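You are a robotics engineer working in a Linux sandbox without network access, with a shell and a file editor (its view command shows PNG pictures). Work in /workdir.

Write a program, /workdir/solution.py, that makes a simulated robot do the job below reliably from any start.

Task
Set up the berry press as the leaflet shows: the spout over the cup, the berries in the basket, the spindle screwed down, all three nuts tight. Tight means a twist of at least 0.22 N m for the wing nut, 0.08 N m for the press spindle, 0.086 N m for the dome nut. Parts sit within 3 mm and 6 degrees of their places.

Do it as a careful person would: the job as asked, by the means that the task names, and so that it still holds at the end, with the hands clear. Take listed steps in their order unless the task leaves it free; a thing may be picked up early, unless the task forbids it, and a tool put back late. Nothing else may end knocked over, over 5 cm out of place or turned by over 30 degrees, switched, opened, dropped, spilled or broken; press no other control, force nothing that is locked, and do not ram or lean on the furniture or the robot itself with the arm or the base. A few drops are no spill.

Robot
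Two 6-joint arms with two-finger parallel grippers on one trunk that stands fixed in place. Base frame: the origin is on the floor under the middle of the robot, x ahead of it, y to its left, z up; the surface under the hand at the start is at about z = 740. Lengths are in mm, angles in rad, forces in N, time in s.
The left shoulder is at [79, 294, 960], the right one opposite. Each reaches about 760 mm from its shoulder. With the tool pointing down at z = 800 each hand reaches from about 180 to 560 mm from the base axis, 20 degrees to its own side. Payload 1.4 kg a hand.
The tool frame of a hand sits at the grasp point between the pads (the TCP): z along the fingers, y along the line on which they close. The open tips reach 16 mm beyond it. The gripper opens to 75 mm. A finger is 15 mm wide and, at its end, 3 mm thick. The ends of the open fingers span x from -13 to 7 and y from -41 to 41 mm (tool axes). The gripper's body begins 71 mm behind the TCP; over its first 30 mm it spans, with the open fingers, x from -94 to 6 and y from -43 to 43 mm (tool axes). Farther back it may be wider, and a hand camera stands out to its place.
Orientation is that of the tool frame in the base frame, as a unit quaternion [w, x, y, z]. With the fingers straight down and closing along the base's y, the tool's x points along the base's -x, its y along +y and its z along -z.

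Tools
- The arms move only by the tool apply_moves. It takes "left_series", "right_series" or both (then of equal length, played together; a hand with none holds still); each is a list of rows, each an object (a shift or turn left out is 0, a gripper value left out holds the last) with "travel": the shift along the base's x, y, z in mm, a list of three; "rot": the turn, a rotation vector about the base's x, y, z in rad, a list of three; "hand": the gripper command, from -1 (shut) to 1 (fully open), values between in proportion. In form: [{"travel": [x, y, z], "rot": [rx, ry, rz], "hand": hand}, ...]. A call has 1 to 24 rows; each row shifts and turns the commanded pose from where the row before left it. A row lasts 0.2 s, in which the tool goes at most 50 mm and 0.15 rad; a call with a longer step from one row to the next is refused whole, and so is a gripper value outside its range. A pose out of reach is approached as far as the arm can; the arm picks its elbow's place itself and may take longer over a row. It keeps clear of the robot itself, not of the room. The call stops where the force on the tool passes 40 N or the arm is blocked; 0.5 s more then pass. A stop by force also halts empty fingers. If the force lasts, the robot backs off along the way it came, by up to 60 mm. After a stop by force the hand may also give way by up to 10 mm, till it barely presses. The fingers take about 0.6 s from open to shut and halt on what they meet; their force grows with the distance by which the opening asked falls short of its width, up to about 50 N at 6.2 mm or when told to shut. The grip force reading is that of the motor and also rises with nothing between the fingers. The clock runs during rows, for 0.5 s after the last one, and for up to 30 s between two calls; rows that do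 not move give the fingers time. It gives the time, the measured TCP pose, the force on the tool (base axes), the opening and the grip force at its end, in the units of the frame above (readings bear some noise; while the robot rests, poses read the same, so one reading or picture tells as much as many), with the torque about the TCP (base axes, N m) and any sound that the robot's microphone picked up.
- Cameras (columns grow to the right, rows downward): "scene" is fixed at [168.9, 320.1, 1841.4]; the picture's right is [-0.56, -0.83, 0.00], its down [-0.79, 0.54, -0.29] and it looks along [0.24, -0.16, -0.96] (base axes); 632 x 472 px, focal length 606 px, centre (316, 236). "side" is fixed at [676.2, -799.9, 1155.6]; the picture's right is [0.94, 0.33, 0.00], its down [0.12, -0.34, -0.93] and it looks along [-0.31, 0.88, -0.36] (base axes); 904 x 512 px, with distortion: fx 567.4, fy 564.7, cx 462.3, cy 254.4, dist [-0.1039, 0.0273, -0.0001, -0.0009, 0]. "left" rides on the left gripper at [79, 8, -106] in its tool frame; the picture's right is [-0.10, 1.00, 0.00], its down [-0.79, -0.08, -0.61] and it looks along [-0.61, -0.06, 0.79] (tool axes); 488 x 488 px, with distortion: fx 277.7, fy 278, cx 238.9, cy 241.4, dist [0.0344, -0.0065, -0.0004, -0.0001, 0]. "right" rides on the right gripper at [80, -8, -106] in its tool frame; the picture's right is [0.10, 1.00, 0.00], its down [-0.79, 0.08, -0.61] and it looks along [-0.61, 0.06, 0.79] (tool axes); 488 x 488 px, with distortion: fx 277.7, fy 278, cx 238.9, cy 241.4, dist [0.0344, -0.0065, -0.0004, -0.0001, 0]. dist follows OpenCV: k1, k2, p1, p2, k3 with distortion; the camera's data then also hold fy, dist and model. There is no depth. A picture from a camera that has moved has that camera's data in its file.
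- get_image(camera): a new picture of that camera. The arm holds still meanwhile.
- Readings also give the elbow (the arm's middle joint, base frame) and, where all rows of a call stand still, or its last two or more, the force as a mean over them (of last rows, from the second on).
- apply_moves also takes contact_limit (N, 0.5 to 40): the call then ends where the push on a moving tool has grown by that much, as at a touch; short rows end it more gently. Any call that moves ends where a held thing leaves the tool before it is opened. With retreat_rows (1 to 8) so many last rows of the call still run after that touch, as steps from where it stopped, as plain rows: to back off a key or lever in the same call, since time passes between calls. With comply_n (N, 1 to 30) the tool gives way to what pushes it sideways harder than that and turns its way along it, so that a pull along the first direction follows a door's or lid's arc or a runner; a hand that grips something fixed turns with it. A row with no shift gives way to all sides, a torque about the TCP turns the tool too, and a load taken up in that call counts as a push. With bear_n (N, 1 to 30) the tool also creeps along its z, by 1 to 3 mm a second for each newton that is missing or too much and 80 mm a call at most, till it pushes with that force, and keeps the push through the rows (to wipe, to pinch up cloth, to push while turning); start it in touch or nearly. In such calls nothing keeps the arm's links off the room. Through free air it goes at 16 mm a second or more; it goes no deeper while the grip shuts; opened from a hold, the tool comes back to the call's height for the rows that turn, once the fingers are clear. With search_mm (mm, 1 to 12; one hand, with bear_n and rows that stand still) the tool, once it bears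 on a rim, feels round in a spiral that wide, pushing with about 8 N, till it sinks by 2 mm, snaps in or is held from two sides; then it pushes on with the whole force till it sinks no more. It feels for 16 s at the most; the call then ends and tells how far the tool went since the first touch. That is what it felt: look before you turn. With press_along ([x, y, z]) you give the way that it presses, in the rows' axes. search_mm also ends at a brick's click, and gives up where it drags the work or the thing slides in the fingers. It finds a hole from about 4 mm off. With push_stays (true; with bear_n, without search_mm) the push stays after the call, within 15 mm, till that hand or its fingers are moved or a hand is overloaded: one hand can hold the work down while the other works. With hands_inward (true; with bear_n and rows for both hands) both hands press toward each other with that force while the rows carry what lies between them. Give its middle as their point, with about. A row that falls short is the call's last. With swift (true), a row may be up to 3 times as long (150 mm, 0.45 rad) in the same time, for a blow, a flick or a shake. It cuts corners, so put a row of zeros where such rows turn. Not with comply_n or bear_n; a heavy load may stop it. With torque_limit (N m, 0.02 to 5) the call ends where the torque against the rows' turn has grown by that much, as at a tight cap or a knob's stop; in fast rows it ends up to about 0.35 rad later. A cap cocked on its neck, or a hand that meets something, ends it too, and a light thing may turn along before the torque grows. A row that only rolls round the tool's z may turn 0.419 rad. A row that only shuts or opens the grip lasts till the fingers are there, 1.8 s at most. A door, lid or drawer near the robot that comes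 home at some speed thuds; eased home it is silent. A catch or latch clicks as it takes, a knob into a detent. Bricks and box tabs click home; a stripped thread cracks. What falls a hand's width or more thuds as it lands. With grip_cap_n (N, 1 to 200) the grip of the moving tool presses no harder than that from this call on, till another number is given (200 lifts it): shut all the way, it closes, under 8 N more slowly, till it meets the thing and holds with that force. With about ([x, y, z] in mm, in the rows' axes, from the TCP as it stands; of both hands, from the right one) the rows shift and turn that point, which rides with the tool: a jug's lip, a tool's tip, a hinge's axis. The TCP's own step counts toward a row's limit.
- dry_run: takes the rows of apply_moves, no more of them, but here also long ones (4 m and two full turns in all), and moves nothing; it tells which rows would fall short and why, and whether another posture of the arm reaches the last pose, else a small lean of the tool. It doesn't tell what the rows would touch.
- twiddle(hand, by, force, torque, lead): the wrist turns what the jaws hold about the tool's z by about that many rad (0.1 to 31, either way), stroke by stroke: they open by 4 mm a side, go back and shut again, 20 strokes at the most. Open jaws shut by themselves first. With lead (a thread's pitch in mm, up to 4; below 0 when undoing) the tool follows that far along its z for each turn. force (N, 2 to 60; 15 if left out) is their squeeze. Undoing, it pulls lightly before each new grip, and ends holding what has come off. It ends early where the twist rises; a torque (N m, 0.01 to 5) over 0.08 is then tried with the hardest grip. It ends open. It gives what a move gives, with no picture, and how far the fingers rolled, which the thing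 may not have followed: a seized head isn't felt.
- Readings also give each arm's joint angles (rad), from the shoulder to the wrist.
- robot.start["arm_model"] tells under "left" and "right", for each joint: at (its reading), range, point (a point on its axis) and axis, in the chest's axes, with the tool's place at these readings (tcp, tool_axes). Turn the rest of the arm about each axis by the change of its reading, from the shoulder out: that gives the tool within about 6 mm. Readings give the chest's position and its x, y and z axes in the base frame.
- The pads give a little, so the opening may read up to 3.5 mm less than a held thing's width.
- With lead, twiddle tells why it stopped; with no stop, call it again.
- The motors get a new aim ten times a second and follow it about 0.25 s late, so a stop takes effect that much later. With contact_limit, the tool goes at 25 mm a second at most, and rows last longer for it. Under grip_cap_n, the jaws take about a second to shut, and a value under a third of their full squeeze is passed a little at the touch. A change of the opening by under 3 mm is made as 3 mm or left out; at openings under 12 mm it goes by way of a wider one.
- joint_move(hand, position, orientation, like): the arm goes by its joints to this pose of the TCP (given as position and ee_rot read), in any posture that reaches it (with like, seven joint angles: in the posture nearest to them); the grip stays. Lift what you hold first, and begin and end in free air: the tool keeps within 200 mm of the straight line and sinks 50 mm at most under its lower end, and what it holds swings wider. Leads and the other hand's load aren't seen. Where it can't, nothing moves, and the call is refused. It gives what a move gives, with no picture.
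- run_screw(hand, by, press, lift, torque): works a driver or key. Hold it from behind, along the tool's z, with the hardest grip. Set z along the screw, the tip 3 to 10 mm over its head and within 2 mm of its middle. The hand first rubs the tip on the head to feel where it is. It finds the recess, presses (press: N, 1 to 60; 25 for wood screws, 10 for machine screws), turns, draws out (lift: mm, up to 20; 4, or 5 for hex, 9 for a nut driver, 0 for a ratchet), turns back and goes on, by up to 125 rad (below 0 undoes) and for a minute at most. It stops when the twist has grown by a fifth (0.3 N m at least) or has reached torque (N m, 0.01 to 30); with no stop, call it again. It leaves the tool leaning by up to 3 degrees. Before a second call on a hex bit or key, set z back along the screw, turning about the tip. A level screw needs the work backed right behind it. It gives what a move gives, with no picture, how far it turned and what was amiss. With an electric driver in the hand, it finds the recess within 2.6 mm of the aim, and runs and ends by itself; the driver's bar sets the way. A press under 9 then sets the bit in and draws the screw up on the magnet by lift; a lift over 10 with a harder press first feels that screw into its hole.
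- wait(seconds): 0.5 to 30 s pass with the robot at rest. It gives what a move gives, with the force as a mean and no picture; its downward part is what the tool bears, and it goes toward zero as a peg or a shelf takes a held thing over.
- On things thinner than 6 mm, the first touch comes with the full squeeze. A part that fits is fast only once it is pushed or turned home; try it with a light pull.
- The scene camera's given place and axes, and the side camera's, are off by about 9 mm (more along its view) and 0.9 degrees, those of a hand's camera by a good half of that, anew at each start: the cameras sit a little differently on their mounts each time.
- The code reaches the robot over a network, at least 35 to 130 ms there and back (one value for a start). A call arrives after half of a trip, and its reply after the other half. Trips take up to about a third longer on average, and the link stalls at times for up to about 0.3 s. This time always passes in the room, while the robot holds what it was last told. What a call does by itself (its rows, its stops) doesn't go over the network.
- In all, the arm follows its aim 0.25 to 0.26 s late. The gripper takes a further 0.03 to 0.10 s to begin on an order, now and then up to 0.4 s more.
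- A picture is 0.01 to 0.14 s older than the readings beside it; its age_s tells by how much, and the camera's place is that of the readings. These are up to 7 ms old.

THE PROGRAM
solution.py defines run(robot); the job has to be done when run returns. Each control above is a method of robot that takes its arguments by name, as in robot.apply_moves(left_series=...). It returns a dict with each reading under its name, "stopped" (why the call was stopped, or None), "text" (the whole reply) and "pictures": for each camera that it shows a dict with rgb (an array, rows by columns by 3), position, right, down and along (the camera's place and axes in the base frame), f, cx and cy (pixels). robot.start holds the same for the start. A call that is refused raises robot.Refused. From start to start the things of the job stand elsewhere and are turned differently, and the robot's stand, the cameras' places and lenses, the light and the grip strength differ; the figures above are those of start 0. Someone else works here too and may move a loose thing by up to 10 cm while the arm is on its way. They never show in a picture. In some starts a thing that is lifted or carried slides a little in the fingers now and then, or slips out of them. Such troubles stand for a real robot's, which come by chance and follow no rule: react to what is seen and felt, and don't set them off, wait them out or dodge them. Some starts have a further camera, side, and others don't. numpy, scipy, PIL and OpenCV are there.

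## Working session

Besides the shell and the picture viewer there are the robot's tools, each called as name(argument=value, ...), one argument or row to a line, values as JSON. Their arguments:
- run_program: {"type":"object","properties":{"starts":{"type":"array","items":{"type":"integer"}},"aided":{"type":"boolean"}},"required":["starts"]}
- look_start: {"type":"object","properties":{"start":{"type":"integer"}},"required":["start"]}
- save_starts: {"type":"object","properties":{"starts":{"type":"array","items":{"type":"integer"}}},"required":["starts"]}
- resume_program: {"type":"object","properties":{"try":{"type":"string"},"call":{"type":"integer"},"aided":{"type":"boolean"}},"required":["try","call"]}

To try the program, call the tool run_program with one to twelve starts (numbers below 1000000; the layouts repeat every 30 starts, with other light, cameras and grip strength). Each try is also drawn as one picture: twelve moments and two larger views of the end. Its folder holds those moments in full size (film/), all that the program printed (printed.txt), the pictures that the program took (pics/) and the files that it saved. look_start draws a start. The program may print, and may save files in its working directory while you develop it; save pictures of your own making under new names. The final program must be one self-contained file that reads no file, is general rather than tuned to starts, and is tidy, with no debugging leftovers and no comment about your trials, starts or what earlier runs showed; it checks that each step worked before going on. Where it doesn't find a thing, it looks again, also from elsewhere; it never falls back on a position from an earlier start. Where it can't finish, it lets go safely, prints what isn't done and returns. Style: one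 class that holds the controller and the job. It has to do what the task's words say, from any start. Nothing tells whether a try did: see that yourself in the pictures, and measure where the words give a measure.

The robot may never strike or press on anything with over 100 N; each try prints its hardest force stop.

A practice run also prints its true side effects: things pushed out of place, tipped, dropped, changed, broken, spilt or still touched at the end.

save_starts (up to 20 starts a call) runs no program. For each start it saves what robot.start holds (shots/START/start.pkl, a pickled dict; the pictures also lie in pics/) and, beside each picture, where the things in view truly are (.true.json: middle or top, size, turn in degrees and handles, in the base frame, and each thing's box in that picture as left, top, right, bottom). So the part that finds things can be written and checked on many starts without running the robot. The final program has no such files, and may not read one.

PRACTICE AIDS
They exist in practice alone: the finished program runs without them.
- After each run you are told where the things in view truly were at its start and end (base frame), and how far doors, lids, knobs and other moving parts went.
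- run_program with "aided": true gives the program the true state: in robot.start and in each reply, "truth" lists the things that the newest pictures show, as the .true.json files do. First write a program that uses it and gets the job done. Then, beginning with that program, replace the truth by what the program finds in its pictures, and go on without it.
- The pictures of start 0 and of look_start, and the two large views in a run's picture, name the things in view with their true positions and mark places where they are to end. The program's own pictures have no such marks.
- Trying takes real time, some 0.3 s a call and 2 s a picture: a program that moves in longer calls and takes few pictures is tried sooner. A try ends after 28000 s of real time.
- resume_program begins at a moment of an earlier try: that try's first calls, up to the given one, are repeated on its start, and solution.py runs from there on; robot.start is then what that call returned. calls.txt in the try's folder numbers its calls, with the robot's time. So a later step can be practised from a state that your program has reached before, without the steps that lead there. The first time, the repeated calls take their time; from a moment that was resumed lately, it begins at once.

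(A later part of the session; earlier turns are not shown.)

```bash
cd /workdir; ls -la . src dev runs; wc -l src/*.py dev/*.py
```

```text
.:
total 80
drwxr-xr-x  9 agent agent  4096 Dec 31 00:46 .
drwxr-xr-x 22 root  root   4096 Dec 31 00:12 ..
drwxr-xr-x  3 agent agent  4096 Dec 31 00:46 dev
drwxr-xr-x  2 agent agent  4096 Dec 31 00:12 pics
drwxr-xr-x  9 agent agent  4096 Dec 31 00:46 runs
drwxr-xr-x 32 agent agent  4096 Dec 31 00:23 shots
-rw-r--r--  1 agent agent 38362 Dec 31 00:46 solution.py
drwxr-xr-x  2 agent agent  4096 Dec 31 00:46 src
drwxr-xr-x  3 agent agent  4096 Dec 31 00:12 start0
drwxr-xr-x  2 agent agent  4096 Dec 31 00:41 tmp

dev:
total 104
drwxr-xr-x 3 agent agent  4096 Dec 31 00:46 .
drwxr-xr-x 9 agent agent  4096 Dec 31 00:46 ..
drwxr-xr-x 2 agent agent  4096 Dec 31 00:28 __pycache__
-rw-r--r-- 1 agent agent   372 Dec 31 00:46 build.py
-rw-r--r-- 1 agent agent  3973 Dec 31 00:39 cal_finger.py
-rw-r--r-- 1 agent agent  1975 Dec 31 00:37 cal_frame.py
-rw-r--r-- 1 agent agent  4622 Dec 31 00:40 cal_parts.py
-rw-r--r-- 1 agent agent 33331 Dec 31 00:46 core.py
-rw-r--r-- 1 agent agent  3010 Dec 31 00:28 ex.py
-rw-r--r-- 1 agent agent 10496 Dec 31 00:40 geo.py
-rw-r--r-- 1 agent agent  1849 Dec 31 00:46 hooks.py
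-rw-r--r-- 1 agent agent  1200 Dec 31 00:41 mount.py
-rw-r--r-- 1 agent agent   512 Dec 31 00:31 sheet.py
-rw-r--r-- 1 agent agent  3180 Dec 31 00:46 t_drag.py
-rw-r--r-- 1 agent agent  1266 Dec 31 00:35 vis.py

runs:
total 36
drwxr-xr-x 9 agent agent 4096 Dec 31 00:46 .
drwxr-xr-x 9 agent agent 4096 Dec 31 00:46 ..
drwxr-xr-x 4 agent agent 4096 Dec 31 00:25 003_start0
drwxr-xr-x 4 agent agent 4096 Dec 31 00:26 004_start5
drwxr-xr-x 4 agent agent 4096 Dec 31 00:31 005_start0
drwxr-xr-x 4 agent agent 4096 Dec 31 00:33 006_start3
drwxr-xr-x 4 agent agent 4096 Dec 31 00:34 007_start3
drwxr-xr-x 4 agent agent 4096 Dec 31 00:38 008_start25
drwxr-xr-x 5 agent agent 4096 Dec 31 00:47 009_start4

src:
total 52
drwxr-xr-x 2 agent agent 4096 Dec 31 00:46 .
drwxr-xr-x 9 agent agent 4096 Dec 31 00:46 ..
-rw-r--r-- 1 agent agent 7080 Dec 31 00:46 p1_geometry.py
-rw-r--r-- 1 agent agent 4426 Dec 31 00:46 p2_models.py
-rw-r--r-- 1 agent agent 7326 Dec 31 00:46 p3_vision.py
-rw-r--r-- 1 agent agent 6096 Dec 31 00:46 p4_arm.py
-rw-r--r-- 1 agent agent 8403 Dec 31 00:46 p5_control.py
  208 src/p1_geometry.py
   66 src/p2_models.py
  125 src/p3_vision.py
  120 src/p4_arm.py
  166 src/p5_control.py
    7 dev/build.py
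   59 dev/cal_finger.py
   27 dev/cal_frame.py
   64 dev/cal_parts.py
  685 dev/core.py
   67 dev/ex.py
  175 dev/geo.py
   30 dev/hooks.py
   20 dev/mount.py
    9 dev/sheet.py
   45 dev/t_drag.py
   24 dev/vis.py
 1897 total
```

```bash
cd /workdir; cat src/p1_geometry.py src/p2_models.py
```

```text
"""Sets up the berry press as its leaflet shows.

Every part is found by fitting its known edges to the pictures. The same fits calibrate the
hand cameras and the arms' joint readings, and steer each part onto its seat. The frame is
drawn within reach first, and parts that no hand can take straight to it are handed on by
way of the table. Lengths are in mm, angles in rad; poses are 4 x 4 matrices.
"""
import cv2
import numpy as np
from numpy.linalg import inv, norm
from scipy.optimize import least_squares
from scipy.spatial import ConvexHull

PI = np.pi
DEG = PI / 180
UP = np.array([0.0, 0.0, 1.0])
DOWN = np.diag([-1.0, 1.0, -1.0])
TABLE = 740.0


# ---------------------------------------------------------------- poses

def rot_x(a):
    c, s = np.cos(a), np.sin(a)
    return np.array([[1, 0, 0], [0, c, -s], [0, s, c]])


def rot_y(a):
    c, s = np.cos(a), np.sin(a)
    return np.array([[c, 0, s], [0, 1, 0], [-s, 0, c]])


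def rot_z(a):
    c, s = np.cos(a), np.sin(a)
    return np.array([[c, -s, 0], [s, c, 0], [0, 0, 1]])


def rot_exp(vector):
    return cv2.Rodrigues(np.array(vector, float))[0]


def rot_log(R):
    v = np.array([R[2, 1] - R[1, 2], R[0, 2] - R[2, 0], R[1, 0] - R[0, 1]]) / 2
    s, c = norm(v), (np.trace(R) - 1) / 2
    if s < 1e-6:
        return v if c > 0 else cv2.Rodrigues(np.ascontiguousarray(R))[0].ravel()
    return v * np.arctan2(s, c) / s


def rot_nearest(M):
    u, _, v = np.linalg.svd(M)
    return u @ v


def pose(R=None, p=(0, 0, 0)):
    T = np.eye(4)
    if R is not None:
        T[:3, :3] = R
    T[:3, 3] = p
    return T


def flat(x, y, yaw=0.0, z=TABLE):
    """The pose of something that stands upright."""
    return pose(rot_z(yaw), (x, y, z))


def apply(T, points):
    return np.asarray(points, float) @ T[:3, :3].T + T[:3, 3]


def shifted(T, d):
    return pose(T[:3, :3], T[:3, 3] + d)


def nudged(T, x):
    """T shifted by x[:3] and turned by x[3:] about its own origin, along the outer axes."""
    return pose(rot_exp(x[3:]) @ T[:3, :3], T[:3, 3] + x[:3])


def offset(T, T0):
    """The x for which nudged(T0, x) is T."""
    return np.concatenate([T[:3, 3] - T0[:3, 3], rot_log(T[:3, :3] @ T0[:3, :3].T)])


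def turned(T, centre, vector):
    R = rot_exp(vector)
    return pose(R @ T[:3, :3], centre + R @ (T[:3, 3] - centre))


def unit(v):
    return v / max(norm(v), 1e-9)


def wrap(a, period=2 * PI):
    return (a + period / 2) % period - period / 2


def yaw_of(T):
    return np.arctan2(T[1, 0], T[0, 0])


def lean_of(T):
    return np.arccos(np.clip(T[2, 2], -1, 1))


def aim(heading, tilt=0.0, roll=0.0):
    """A tool that points down, leans its tips toward the heading and rolls about itself."""
    return rot_z(heading) @ rot_y(-tilt) @ rot_z(roll) @ DOWN


# ---------------------------------------------------------------- solids with visible edges

class Lathe:
    """A solid of revolution. Its profile is a list of (r, z, weight of the circle there)."""

    def __init__(self, profile, T=None, outline=1.0, step=2.0):
        self.profile = np.array(profile, float)
        self.T = pose() if T is None else T
        self.back = inv(self.T)
        self.outline, self.step = outline, step
        self.circles = [np.zeros((0, 7))]
        for r, z, weight in self.profile:
            if r > 0 and weight > 0:
                n = int(np.clip(2 * PI * r / step, 16, 90))
                c, s = np.cos(np.arange(n) * 2 * PI / n), np.sin(np.arange(n) * 2 * PI / n)
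                self.circles.append(np.stack([r * c, r * s, z + 0 * c, -s, c, 0 * c, weight + 0 * c], 1))

    def edges(self, eye):
        """Rows of point, tangent and weight along the circles and the outline."""
        e = apply(self.back, eye)
        rows = list(self.circles)
        for (r0, z0, _), (r1, z1, _) in zip(self.profile, self.profile[1:]):
            if z1 - z0 > 0.9 and self.outline:
                c = (r0 + (r1 - r0) * (e[2] - z0) / (z1 - z0)) / (np.hypot(e[0], e[1]) + 1e-9)
                for side in (1, -1) if abs(c) < 1 else ():
                    u = rot_z(np.arctan2(e[1], e[0]) + side * np.arccos(c))[:, 0]
                    rows.append(line(u * r0 + z0 * UP, u * r1 + z1 * UP, self.outline, self.step))
        rows = np.vstack(rows)
        return np.hstack([apply(self.T, rows[:, :3]), rows[:, 3:6] @ self.T[:3, :3].T, rows[:, 6:]])

    def hides(self, points, eye):
        points = apply(self.back, points)
        rays = apply(self.back, eye) - points
        length = norm(rays, axis=1)
        (x, y, z), (dx, dy, dz) = points.T, rays.T / length
        hit = np.zeros(len(points), bool)
        with np.errstate(all="ignore"):
            for (r0, z0, _), (r1, z1, _) in zip(self.profile, self.profile[1:]):
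                if z0 == z1:
                    t = (z0 - z) / dz
                    r = np.hypot(x + t * dx, y + t * dy)
                    hit |= (t > 0.3) & (t < length) & ((r - r0) * (r - r1) <= 0)
                    continue
                k = (r1 - r0) / (z1 - z0)
                r, dr = r0 + k * (z - z0), k * dz
                a, b = dx * dx + dy * dy - dr * dr, x * dx + y * dy - r * dr
                root = np.sqrt(b * b - a * (x * x + y * y - r * r))
                for t in ((-b - root) / a, (-b + root) / a):
                    h = z + t * dz
                    hit |= (t > 0.3) & (t < length) & ((h - z0) * (h - z1) <= 0)
        return hit


class Hull:
    """A convex solid, with the rows of its visible edges."""

    def __init__(self, corners, lines=()):
        self.faces = np.unique(ConvexHull(np.array(corners, float)).equations.round(7), axis=0)
        self.rows = np.vstack([np.zeros((0, 7)), *lines])

    def edges(self, eye):
        return self.rows

    def hides(self, points, eye):
        rays = eye - points
        length = norm(rays, axis=1)
        slope = rays / length[:, None] @ self.faces[:, :3].T + 1e-12
        t = (-0.02 - points @ self.faces[:, :3].T - self.faces[:, 3]) / slope
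        leave = np.minimum(np.where(slope > 0, t, 1e9).min(1), length)
        return leave - np.maximum(np.where(slope < 0, t, 0).max(1), 0) > 0.2


def line(a, b, weight, step, trim=0.0):
    u, length = unit(b - a), norm(b - a) - 2 * trim
    n = int(length / step + 1.4)
    points = a + (trim + (np.arange(n)[:, None] + 0.5) * length / n) * u
    return np.hstack([points, np.tile([*u, weight], (n, 1))])


def prism(polygon, z0, z1, weights, T=None, step=2.0, trim=0.0):
    """weights: of the lower, the upper and the upright edges."""
    low, high = (apply(pose() if T is None else T, [(x, y, z) for x, y in polygon]) for z in (z0, z1))
    pairs = (zip(low, np.roll(low, 1, 0)), zip(high, np.roll(high, 1, 0)), zip(low, high))
    lines = [line(a, b, w, step, trim) for w, group in zip(weights, pairs) if w for a, b in group]
    return Hull(np.vstack([low, high]), lines)


def box(x0, x1, y0, y1):
    return [(x0, y0), (x1, y0), (x1, y1), (x0, y1)]


def hidden(solids, points, eye):
    hit = np.zeros(len(points), bool)
    for solid in solids:
        hit |= solid.hides(points, eye)
    return hit


# ---------------------------------------------------------------- the parts and the fingers
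# Each part has its origin at the middle of its underside. The frame's origin lies under the
# press axis, with the posts along x and the cup toward -y.

POST_X, POST_TOP, SHOULDER, PLATTER, RING_Y = 80.0, 180.6, 152.7, 52.3, -92.8
BASE_PLATE = [(-104.5, 59.7), (-104.5, -60), (-40, -127.5), (40, -127.5), (104.5, -60), (104.5, 59.7)]

SOLIDS = {
    "frame": [
        prism(BASE_PLATE, 3.5, 12, (0.3, 1, 0), step=4, trim=12),
        Lathe([(22.6, 15.5, 0.5), (22.6, 12, 0.3)], pose(p=(0, RING_Y, 0)), 0, 3),
        Lathe([(25, 12, 0), (25, 45.4, 0), (56.7, 45.4, 0.5), (56.7, PLATTER, 1), (0, PLATTER, 0)], outline=0),
        *[Lathe([(11, 12, 0), (11, 20.6, 0.5), (6.9, 25.4, 0.3), (6.9, SHOULDER, 1), (3.9, SHOULDER, 0.3),
                 (3.9, POST_TOP, 1), (0, POST_TOP, 0)], pose(p=(x, 0, 0)), step=2.5) for x in (-POST_X, POST_X)]],
    "cup": [Lathe([(0, 0, 0), (20.7, 0, 0.5), (22.5, 30.5, 0), (23.9, 31.5, 0.7), (23.9, 33, 0.7),
                   (21.5, 33.1, 1), (18.5, 3, 0.3), (0, 3, 0)])],
    "pan": [
        Lathe([(0, 0, 0), (49.3, 0, 0.5), (50, 20, 1), (46.9, 20, 1), (46.9, 4.2, 0.5), (3.7, 4.2, 0.5),
               (3.7, 11, 1), (0, 11, 0)], step=2.5),
        prism(box(-7.7, 7.7, -81.5, -50), 2, 12, (0.5, 1, 0), step=1.5)],
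    "disc": [Lathe([(5.3, 0, 0.3), (26.5, 0, 0.6), (26.5, 9.2, 1), (5.3, 9.2, 1.5), (5.3, 0, 0)])],
    "basket": [Lathe([(27.1, 0, 0.3), (30, 0, 0.6), (30, 67, 1), (27.1, 67, 1), (27.1, 0, 0)])],
    "berries": [Lathe([(0, 0, 0), (19, 0, 0.7), (23, 9, 0), (23, 24, 0), (20, 37, 1), (0, 41, 0)])],
    "plate": [Lathe([(0, 0, 0), (26.5, 0, 0.5), (26.5, 9, 1), (10, 9.9, 0.6), (10, 32, 1), (0, 32, 0)])],
    "yoke": [
        prism(box(-93.7, 93.7, -11.9, 11.9), 0, 15.5, (0.7, 1, 0.5), step=2.5, trim=1),
        Lathe([(11.9, 15.5, 0.6), (11.9, 20.2, 1), (7.4, 20.2, 1), (7.4, 15.5, 0)], step=1.5),
        *[Lathe([(4.7, 15.6, 1.5)], pose(p=(x, 0, 0))) for x in (-POST_X, POST_X)]],
    "wing": [
        Lathe([(0, 0, 0), (9, 0, 0.7), (9.2, 10.3, 1), (4.4, 10.3, 1), (4.4, 2, 0), (0, 2, 0)], step=1.5),
        *[prism([(8 * s, 2.4), (18.2 * s, 7.6), (20.6 * s, 18.8), (13.5 * s, 21.3), (8.3 * s, 11)], -2, 2,
                (1, 1, 1), pose(rot_x(PI / 2)), 1.5) for s in (-1, 1)]],
    "spindle": [Lathe([(0, 0, 0), (5.3, 0, 1), (6.8, 1.5, 0), (6.8, 44.2, 0.3), (13.1, 44.2, 1), (13.1, 56.1, 1),
                       (3.8, 56.1, 0.3), (3.8, 74, 1), (0, 74, 0)], step=1.5)],
    "handle": [
        Lathe([(4.4, 0, 0.5), (13.9, 0, 1), (13.9, 10, 0.6), (4.4, 10, 1), (4.4, 0, 0)], step=1.5),
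        *[Lathe([(3.8, 13, 0), (3.85, 27.1, 0), (5.1, 30.1, 0), (5.1, 36.6, 0), (2.7, 38.5, 0.7), (0, 39, 0)],
                pose(rot_z(k * PI / 2) @ rot_y(PI / 2), (0, 0, 5.2)), step=1.5) for k in range(4)]],
    "dome": [Lathe([(0, 0, 0), (9.5, 0, 1), (9.5, 7.9, 0.5), (9.05, 8.9, 0), (9.05, 12, 0.3), (6.9, 16, 0.3),
                    (4.6, 19.1, 0.3), (0, 19.1, 0)], step=1.2)],
    "holder": [Lathe([(0, 0, 0), (28, 0, 0.6), (28, 25.8, 1), (7.8, 25.8, 1), (7.8, 4, 0.2), (0, 4, 0)])],
}

# Sections of a finger in the tool frame: z and thickness at its front, x, y and z of its back edge.
FINGER = [(15, 2.95, 5.1, 0.06, 15), (8, 4.27, -3.5, 0.04, 14.42), (-2, 6.0, -10.56, 0.15, 7.37),
          (-12, 7.85, -16.35, 0.19, 1.09), (-28, 14.51, -24.57, 0.78, -7.79),
          (-44, 21.21, -32.81, 1.35, -16.75), (-56, 26.01, -40.34, 1.82, -25.32)]
RAIL = Hull([(x, y, z) for x in (-94, 9) for y in (-110, 110) for z in (-100, -55)])


def finger_solids(gap, pad=0.0):
    """Both fingers at this opening; with pad, widened by that much to mask what lies near them."""
    solids = []
    for s in (-1, 1):
        cuts = [np.array([(7.09, s * (gap / 2 + thick + pad), z + pad), (xb, s * (gap / 2 + yb - pad), zb + pad),
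                          (7.09, s * (gap / 2 + 0.39 - 0.06 * z - pad), z + pad)]) for z, thick, xb, yb, zb in FINGER]
        if pad:
            cuts.append(cuts[-1] + [(0, 0, -2), (-30, 0, -32), (0, 0, -2)])
            solids += [Hull(np.vstack(cuts[:4])), Hull(np.vstack(cuts[3:]))]
            continue
        for a, b in zip(cuts, cuts[1:]):
            lines = [line(p, q, w, 1.5) for p, q, w in zip(a, b, (1, 1, 0.3))]
            solids.append(Hull(np.vstack([a, b]), lines + [line(a[0], a[2], 3, 1.5)] * (a is cuts[0])))
    return solids
```

```bash
cd /workdir; cat src/p3_vision.py src/p4_arm.py
```

```text
# ---------------------------------------------------------------- pictures

class View:
    """A picture with the pose of its camera, and the means to fit known solids to it."""

    def __init__(self, picture, T=None):
        axes = np.stack([picture["right"], picture["down"], picture["along"]], 1)
        self.T = pose(rot_nearest(axes), picture["position"]) if T is None else T
        self.focal = np.array([picture["f"], picture.get("fy", picture["f"])])
        self.centre = np.array([picture["cx"], picture["cy"]])
        self.dist = np.array(picture.get("dist", np.zeros(5)), float)
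        self.rgb = np.asarray(picture["rgb"])
        self.smooth = cv2.GaussianBlur(self.rgb.astype(np.float32), (0, 0), 0.6)
        self.blockers = []
        self.strengths = None

    def project(self, points):
        local = (np.asarray(points, float) - self.T[:3, 3]) @ self.T[:3, :3]
        depth = np.maximum(local[..., 2], 1e-3)
        x, y = local[..., 0] / depth, local[..., 1] / depth
        r = np.minimum(x * x + y * y, 3)
        k1, k2, p1, p2, k3 = self.dist
        g = 1 + r * (k1 + r * (k2 + r * k3))
        u, v = x * g + 2 * p1 * x * y + p2 * (r + 2 * x * x), y * g + p1 * (r + 2 * y * y) + 2 * p2 * x * y
        return np.stack([u, v], -1) * self.focal + self.centre

    def inside(self, pixels, margin=3):
        return ((pixels > margin) & (pixels < np.array(self.rgb.shape[1::-1]) - 1 - margin)).all(-1)

    def samples(self, solids, T, others=()):
        """The visible edge points of solids at T: points, pixels, normals in the picture, weights."""
        eye = self.T[:3, 3]
        local_eye = apply(inv(T), eye)
        rows = np.vstack([solid.edges(local_eye) for solid in solids])
        points = apply(T, rows[:, :3])
        pixels = self.project(points)
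        seen = self.inside(pixels) & ((points - eye) @ self.T[:3, 2] > 15)
        for group, place in [(solids, T), *self.blockers, *others]:
            back = inv(place)
            seen[seen] = ~hidden(group, apply(back, points[seen]), apply(back, eye))
        rows, pixels = rows[seen], pixels[seen]
        tangent = self.project(apply(T, rows[:, :3] + 0.2 * rows[:, 3:6])) - pixels
        length = norm(tangent, axis=1) + 1e-9
        normals = np.stack([tangent[:, 1], -tangent[:, 0]], 1) / length[:, None]
        return points[seen], pixels, normals, rows[:, 6] * np.minimum(5 * length, 1)

    def nearest_edges(self, pixels, normals, spread):
        """For each pixel, how far along its normal the likeliest edge lies, and how clear it is."""
        reach = np.ceil(2.2 * spread)
        steps = np.arange(-reach - 0.5, reach + 0.6, 0.5)
        colour = 0
        for aside in (-1.2, 0, 1.2):
            grid = pixels[:, None] + steps[:, None] * normals[:, None] + aside * (normals[:, None, ::-1] * (-1, 1))
            colour = colour + cv2.remap(self.smooth, grid.astype(np.float32), None, cv2.INTER_LINEAR,
                                        borderMode=cv2.BORDER_REPLICATE) / 3
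        slope = (colour[:, 2:] - colour[:, :-2]) / (colour.mean(1, keepdims=True) + 15)
        grey = slope.mean(2, keepdims=True)
        g = np.sqrt(grey[..., 0] ** 2 + 3 * ((slope - grey) ** 2).sum(2))
        left, mid, right, steps = g[:, :-2], g[:, 1:-1], g[:, 2:], steps[2:-2]
        peak = mid * ((mid >= left) & (mid > right))
        best = np.arange(len(g)), (peak / (peak + 0.12) * np.exp(-0.5 * (steps / spread) ** 2)).argmax(1)
        bend = np.minimum(left[best] - 2 * mid[best] + right[best], -1e-6)
        distance = steps[best[1]] + 0.25 * np.clip((left[best] - right[best]) / bend, -1, 1)
        return distance, peak[best] ** 2 / (peak[best] ** 2 + 0.07 ** 2)

    def fit(self, solids, T, prior, others=(), spreads=(3, 2, 1.5, 1.2, 1, 1), mean=None):
        """Refines the pose T. prior: standard deviations or covariance of its offset from mean.

        Returns the pose, the share of the visible edges that was found, and the information matrix.
        """
        mean = T if mean is None else mean
        prior = inv(np.diag(np.square(prior)) if np.ndim(prior) == 1 else prior)
        for spread in spreads:
            points, pixels, normals, weights = self.samples(solids, T, others)
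            if len(points) < 12:
                return T, 0.0, np.zeros((6, 6))
            distance, clear = self.nearest_edges(pixels, normals, spread)
            G = np.stack([((self.project(points + 0.01 * e) - pixels) * normals).sum(1) * 100 for e in np.eye(3)], 1)
            J = np.hstack([G, np.cross(points - T[:3, 3], G)])
            x, x0 = np.zeros(6), offset(T, mean)
            for _ in range(5):
                miss = distance - J @ x
                trust = weights * clear / (1 + (2 * miss / spread) ** 2) ** 1.5 * 1.3 / spread ** 2
                information = J.T * trust @ J
                x = np.linalg.solve(information + prior, J.T * trust @ distance - prior @ x0)
            T = nudged(T, x)
        found = weights * clear * np.exp(-0.5 * ((distance - J @ x) / 0.8) ** 2)
        return T, found.sum() / weights.sum(), information

    def edge_strengths(self):
        """How clear an edge lies at each pixel, for each of twelve directions of its normal."""
        if self.strengths is None:
            image = cv2.GaussianBlur(self.smooth, (0, 0), 0.5)
            level = cv2.GaussianBlur(image, (0, 0), 3) + 15
            slopes = [cv2.Sobel(image, cv2.CV_32F, dx, 1 - dx, scale=1 / 8) / level for dx in (1, 0)]
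            greys = [s.mean(2, keepdims=True) for s in slopes]
            gx, gy = (np.concatenate([g, 1.73 * (s - g)], 2) for s, g in zip(slopes, greys))
            xx, yy, xy = (gx * gx).sum(2), (gy * gy).sum(2), (gx * gy).sum(2)
            turns = [(float(np.cos(a)), float(np.sin(a))) for a in np.arange(12) * PI / 12]
            across = [np.sqrt(np.maximum(c * c * xx + s * s * yy + 2 * c * s * xy, 0)) for c, s in turns]
            clean = [np.maximum(across[k] - 1.5 * across[k - 6], 0) for k in range(12)]
            self.strengths = np.stack([cv2.GaussianBlur(g / (g + 0.04), (0, 0), 1.0) for g in clean])
        return self.strengths

    def search(self, solids, poses, shifts, others=(), most=160):
        """The best of the shifts for each of the poses, as (score, pose), the best first."""
        strengths, found = self.edge_strengths(), []
        for T in poses:
            points, _, normals, weights = self.samples(solids, T, others)
            if len(points) < 12:
                continue
            some = np.linspace(0, len(points) - 1, min(most, len(points))).astype(int)
            bins = np.rint(np.arctan2(normals[some, 1], normals[some, 0]) * 12 / PI).astype(int) % 12
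            pixels = np.rint(self.project(points[some] + shifts[:, None])).astype(int)
            u, v = (np.clip(pixels[..., i], 0, strengths.shape[2 - i] - 1) for i in (0, 1))
            scores = strengths[bins, v, u] @ weights[some] / (weights[some].sum() + 5)
            found.append((scores.max(), shifted(T, shifts[scores.argmax()])))
        return sorted(found, key=lambda item: -item[0])


def disc_of_shifts(radius, step, heights=(0,)):
    ticks = np.arange(-(radius // step), radius // step + 1) * step
    return np.array([(x, y, z) for x in ticks for y in ticks for z in heights if np.hypot(x, y) <= radius], float)


# ---------------------------------------------------------------- an arm

JOINT_LOW = np.array([-2.58, -1.53, 0.33, -1.535, 0.04, -2.059])
JOINT_HIGH = np.array([3.01, 2.05, 2.9, 1.535, 3.1, 2.059])
WRIST_TO_TCP = np.array([-44.0, 0.0, -166.3])
UPPER_ARM, FOREARM = 264.0, np.array([245.0, 0.0, 60.0])
JOINT_STIFFNESS = np.array([80.0, 80.0, 80.0, 40.0, 10.0, 10.0]) * 1000
ERROR_MEAN = np.array([0, 0, 0, 0, 0, 0, 0.6, 0, 0, 0]) * DEG
ERROR_SPREAD = np.array([1.5, 1.0, 1.0, 1.5, 2.5, 3.0, 0.4, 0.4, 0.4, 0.3]) * DEG


def hand_spheres(gap):
    """Spheres (x, y, z, r) in the tool frame that cover the fingers, the gripper and its camera."""
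    spheres = [(-44, 0, -125, 37), (-44, 0, -166, 38), (83, 0, -110, 19), (50, 0, -118, 10), (20, 0, -122, 10)]
    spheres += [(x, y, -86, 17) for x in (-80, -56, -32, -8) for y in (-36, -12, 12, 36)]
    for z, r in ((13, 2.5), (7, 2.7), (0, 3.2), (-8, 4), (-17, 5), (-28, 7.5), (-42, 10.5), (-60, 13.5)):
        for x in np.linspace(7 - r, r - 3.5 - 0.92 * (14.5 - z), 2 if z > 10 else 4):
            spheres += [(x, side * (gap / 2 + r - 0.3), z, r) for side in (-1, 1)]
    return np.array(spheres, float)


class Arm:
    """What is known of one arm: its kinematics, its errors, its friction and its camera."""

    def __init__(self, name):
        self.name, self.side = name, 1 if name == "left" else -1
        self.base = np.array([60.0, 300.0 * self.side, 960.0])
        s = self.side
        axes = [(-0.0975 * s, 0.9952, 0), (-0.7869, -0.0771 * s, -0.6123), (-0.6094, -0.0597 * s, 0.7906)]
        self.mount = pose(rot_nearest(np.transpose(axes)), (79.6, 7.9 * s, -106.5))
        self.errors = ERROR_MEAN.copy()
        self.q = self.command = None
        self.gap = 75.0
        # How far a joint's command leads it: a bias, and friction that goes with the way it moves.
        self.lead = np.stack([np.zeros(6), np.array([5, 12, 14, 8, 8, 6]) / 1000], 1)
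        self.lead_covariance = np.tile(np.diag([0.01 ** 2, 0.006 ** 2]), (6, 1, 1))
        self.held = self.grip = None

    def chain(self, q):
        """The tool's pose, and the places of shoulder, elbow, both wrist joints and the wrist motor."""
        R = rot_z(-self.side * q[0])
        shoulder = self.base + 20 * R[:, 0]
        elbow = shoulder + R @ rot_y(q[1])[:, 2] * UPPER_ARM
        wrist = elbow + R @ rot_y(q[1] + q[2] - PI / 2) @ FOREARM
        R = R @ rot_y(q[1] + q[2] + q[3] - PI)
        knuckle = wrist - 74 * R[:, 2]
        motor = knuckle + 50 * R[:, 0]
        R = R @ rot_x(self.side * (q[4] - PI / 2)) @ rot_z(self.side * q[5])
        return pose(R @ DOWN, knuckle + R @ WRIST_TO_TCP), np.array([shoulder, elbow, wrist, knuckle, motor])

    def forward(self, q):
        return self.chain(q)[0]

    def inverse(self, T):
        """The joint angles for the tool pose T, and by how much the arm is too short for it."""
        R = T[:3, :3] @ DOWN
        knuckle = T[:3, 3] - R @ WRIST_TO_TCP - self.base
        heading = np.arctan2(knuckle[1], knuckle[0])
        M = rot_z(-heading) @ R
        pitch, swing, roll = np.arctan2(M[0, 2], M[2, 2]), np.arcsin(-M[1, 2]), np.arctan2(M[1, 0], M[1, 1])
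        r, z = np.hypot(knuckle[0], knuckle[1]) - 20 + 74 * np.sin(pitch), knuckle[2] + 74 * np.cos(pitch)
        length, span = norm(FOREARM), np.hypot(r, z)
        bend = np.arccos(np.clip((span ** 2 - UPPER_ARM ** 2 - length ** 2) / (2 * UPPER_ARM * length), -1, 1))
        q2 = np.arctan2(r, z) - np.arctan2(length * np.sin(bend), UPPER_ARM + length * np.cos(bend))
        q3 = bend + np.arctan2(FOREARM[2], FOREARM[0])
        return np.array([-self.side * heading, q2, q3, pitch - q2 - q3 + PI, PI / 2 + self.side * swing, self.side * roll])

    def error(self, q, errors=None):
        """True minus read joint angles: fixed offsets, and sag that grows with each joint's lever."""
        errors = self.errors if errors is None else errors
        elbow, pitch = np.sin(q[1] + q[2] - PI / 2 - 0.24 + PI / 2), q[1] + q[2] + q[3] - PI
        hand = -np.sin(pitch)
        levers = [0, 0.65 * np.sin(q[1]) + 0.45 * elbow + 0.15 * hand, elbow + 0.35 * hand, hand, np.cos(q[4]), 0]
        return errors[:6] + np.array([0, *errors[6:], 0]) * levers

    def true_pose(self, q=None, errors=None):
        q = self.q if q is None else q
        return self.forward(q + self.error(q, errors))

    def solve(self, T):
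        """The readings at which the tool truly has the pose T."""
        q = self.inverse(T)
        return q - self.error(q - self.error(q))

    def slack(self, q):
        """How far the nearest joint is from its limit."""
        return min((q - JOINT_LOW).min(), (JOINT_HIGH - q).min())

    def reaches(self, T, slack=0.06):
        return self.slack(self.solve(T)) > slack

    def bearing(self, p):
        return np.arctan2(p[1] - self.base[1], p[0] - self.base[0])

    def distance(self, p):
        return np.hypot(p[0] - self.base[0], p[1] - self.base[1])

    def jacobian(self, q):
        T = self.forward(q)
        return np.stack([offset(self.forward(q + 1e-5 * e), T) * 1e5 for e in np.eye(6)], 1)

    def push(self, q, force):
        """The lead of the joint commands at which the tool pushes with this force."""
        return self.jacobian(q)[:3].T @ force / JOINT_STIFFNESS

    def learn(self, before, ways):
        """Updates the lead from a free move that began at the readings before and ended along ways."""
        self.lead_covariance[:, 0, 0] += 0.001 ** 2 + (0.01 * min(norm(self.q - before), 0.6)) ** 2
        lead = self.inverse(self.command) - self.q
        for j in np.flatnonzero(ways):
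            h, P = np.array([1.0, ways[j]]), self.lead_covariance[j]
            miss = lead[j] - h @ self.lead[j]
            stuck = abs(self.q[j] - before[j]) < 0.002
            if not (stuck and miss * ways[j] < 0):
                gain = P @ h / (h @ P @ h + 0.002 ** 2)
                self.lead[j] += gain * miss
                self.lead_covariance[j] = P - np.outer(gain, h @ P) + np.diag([0, 0.0005 ** 2])
        self.lead[:, 1] = np.clip(self.lead[:, 1], 0.001, 0.05)
```

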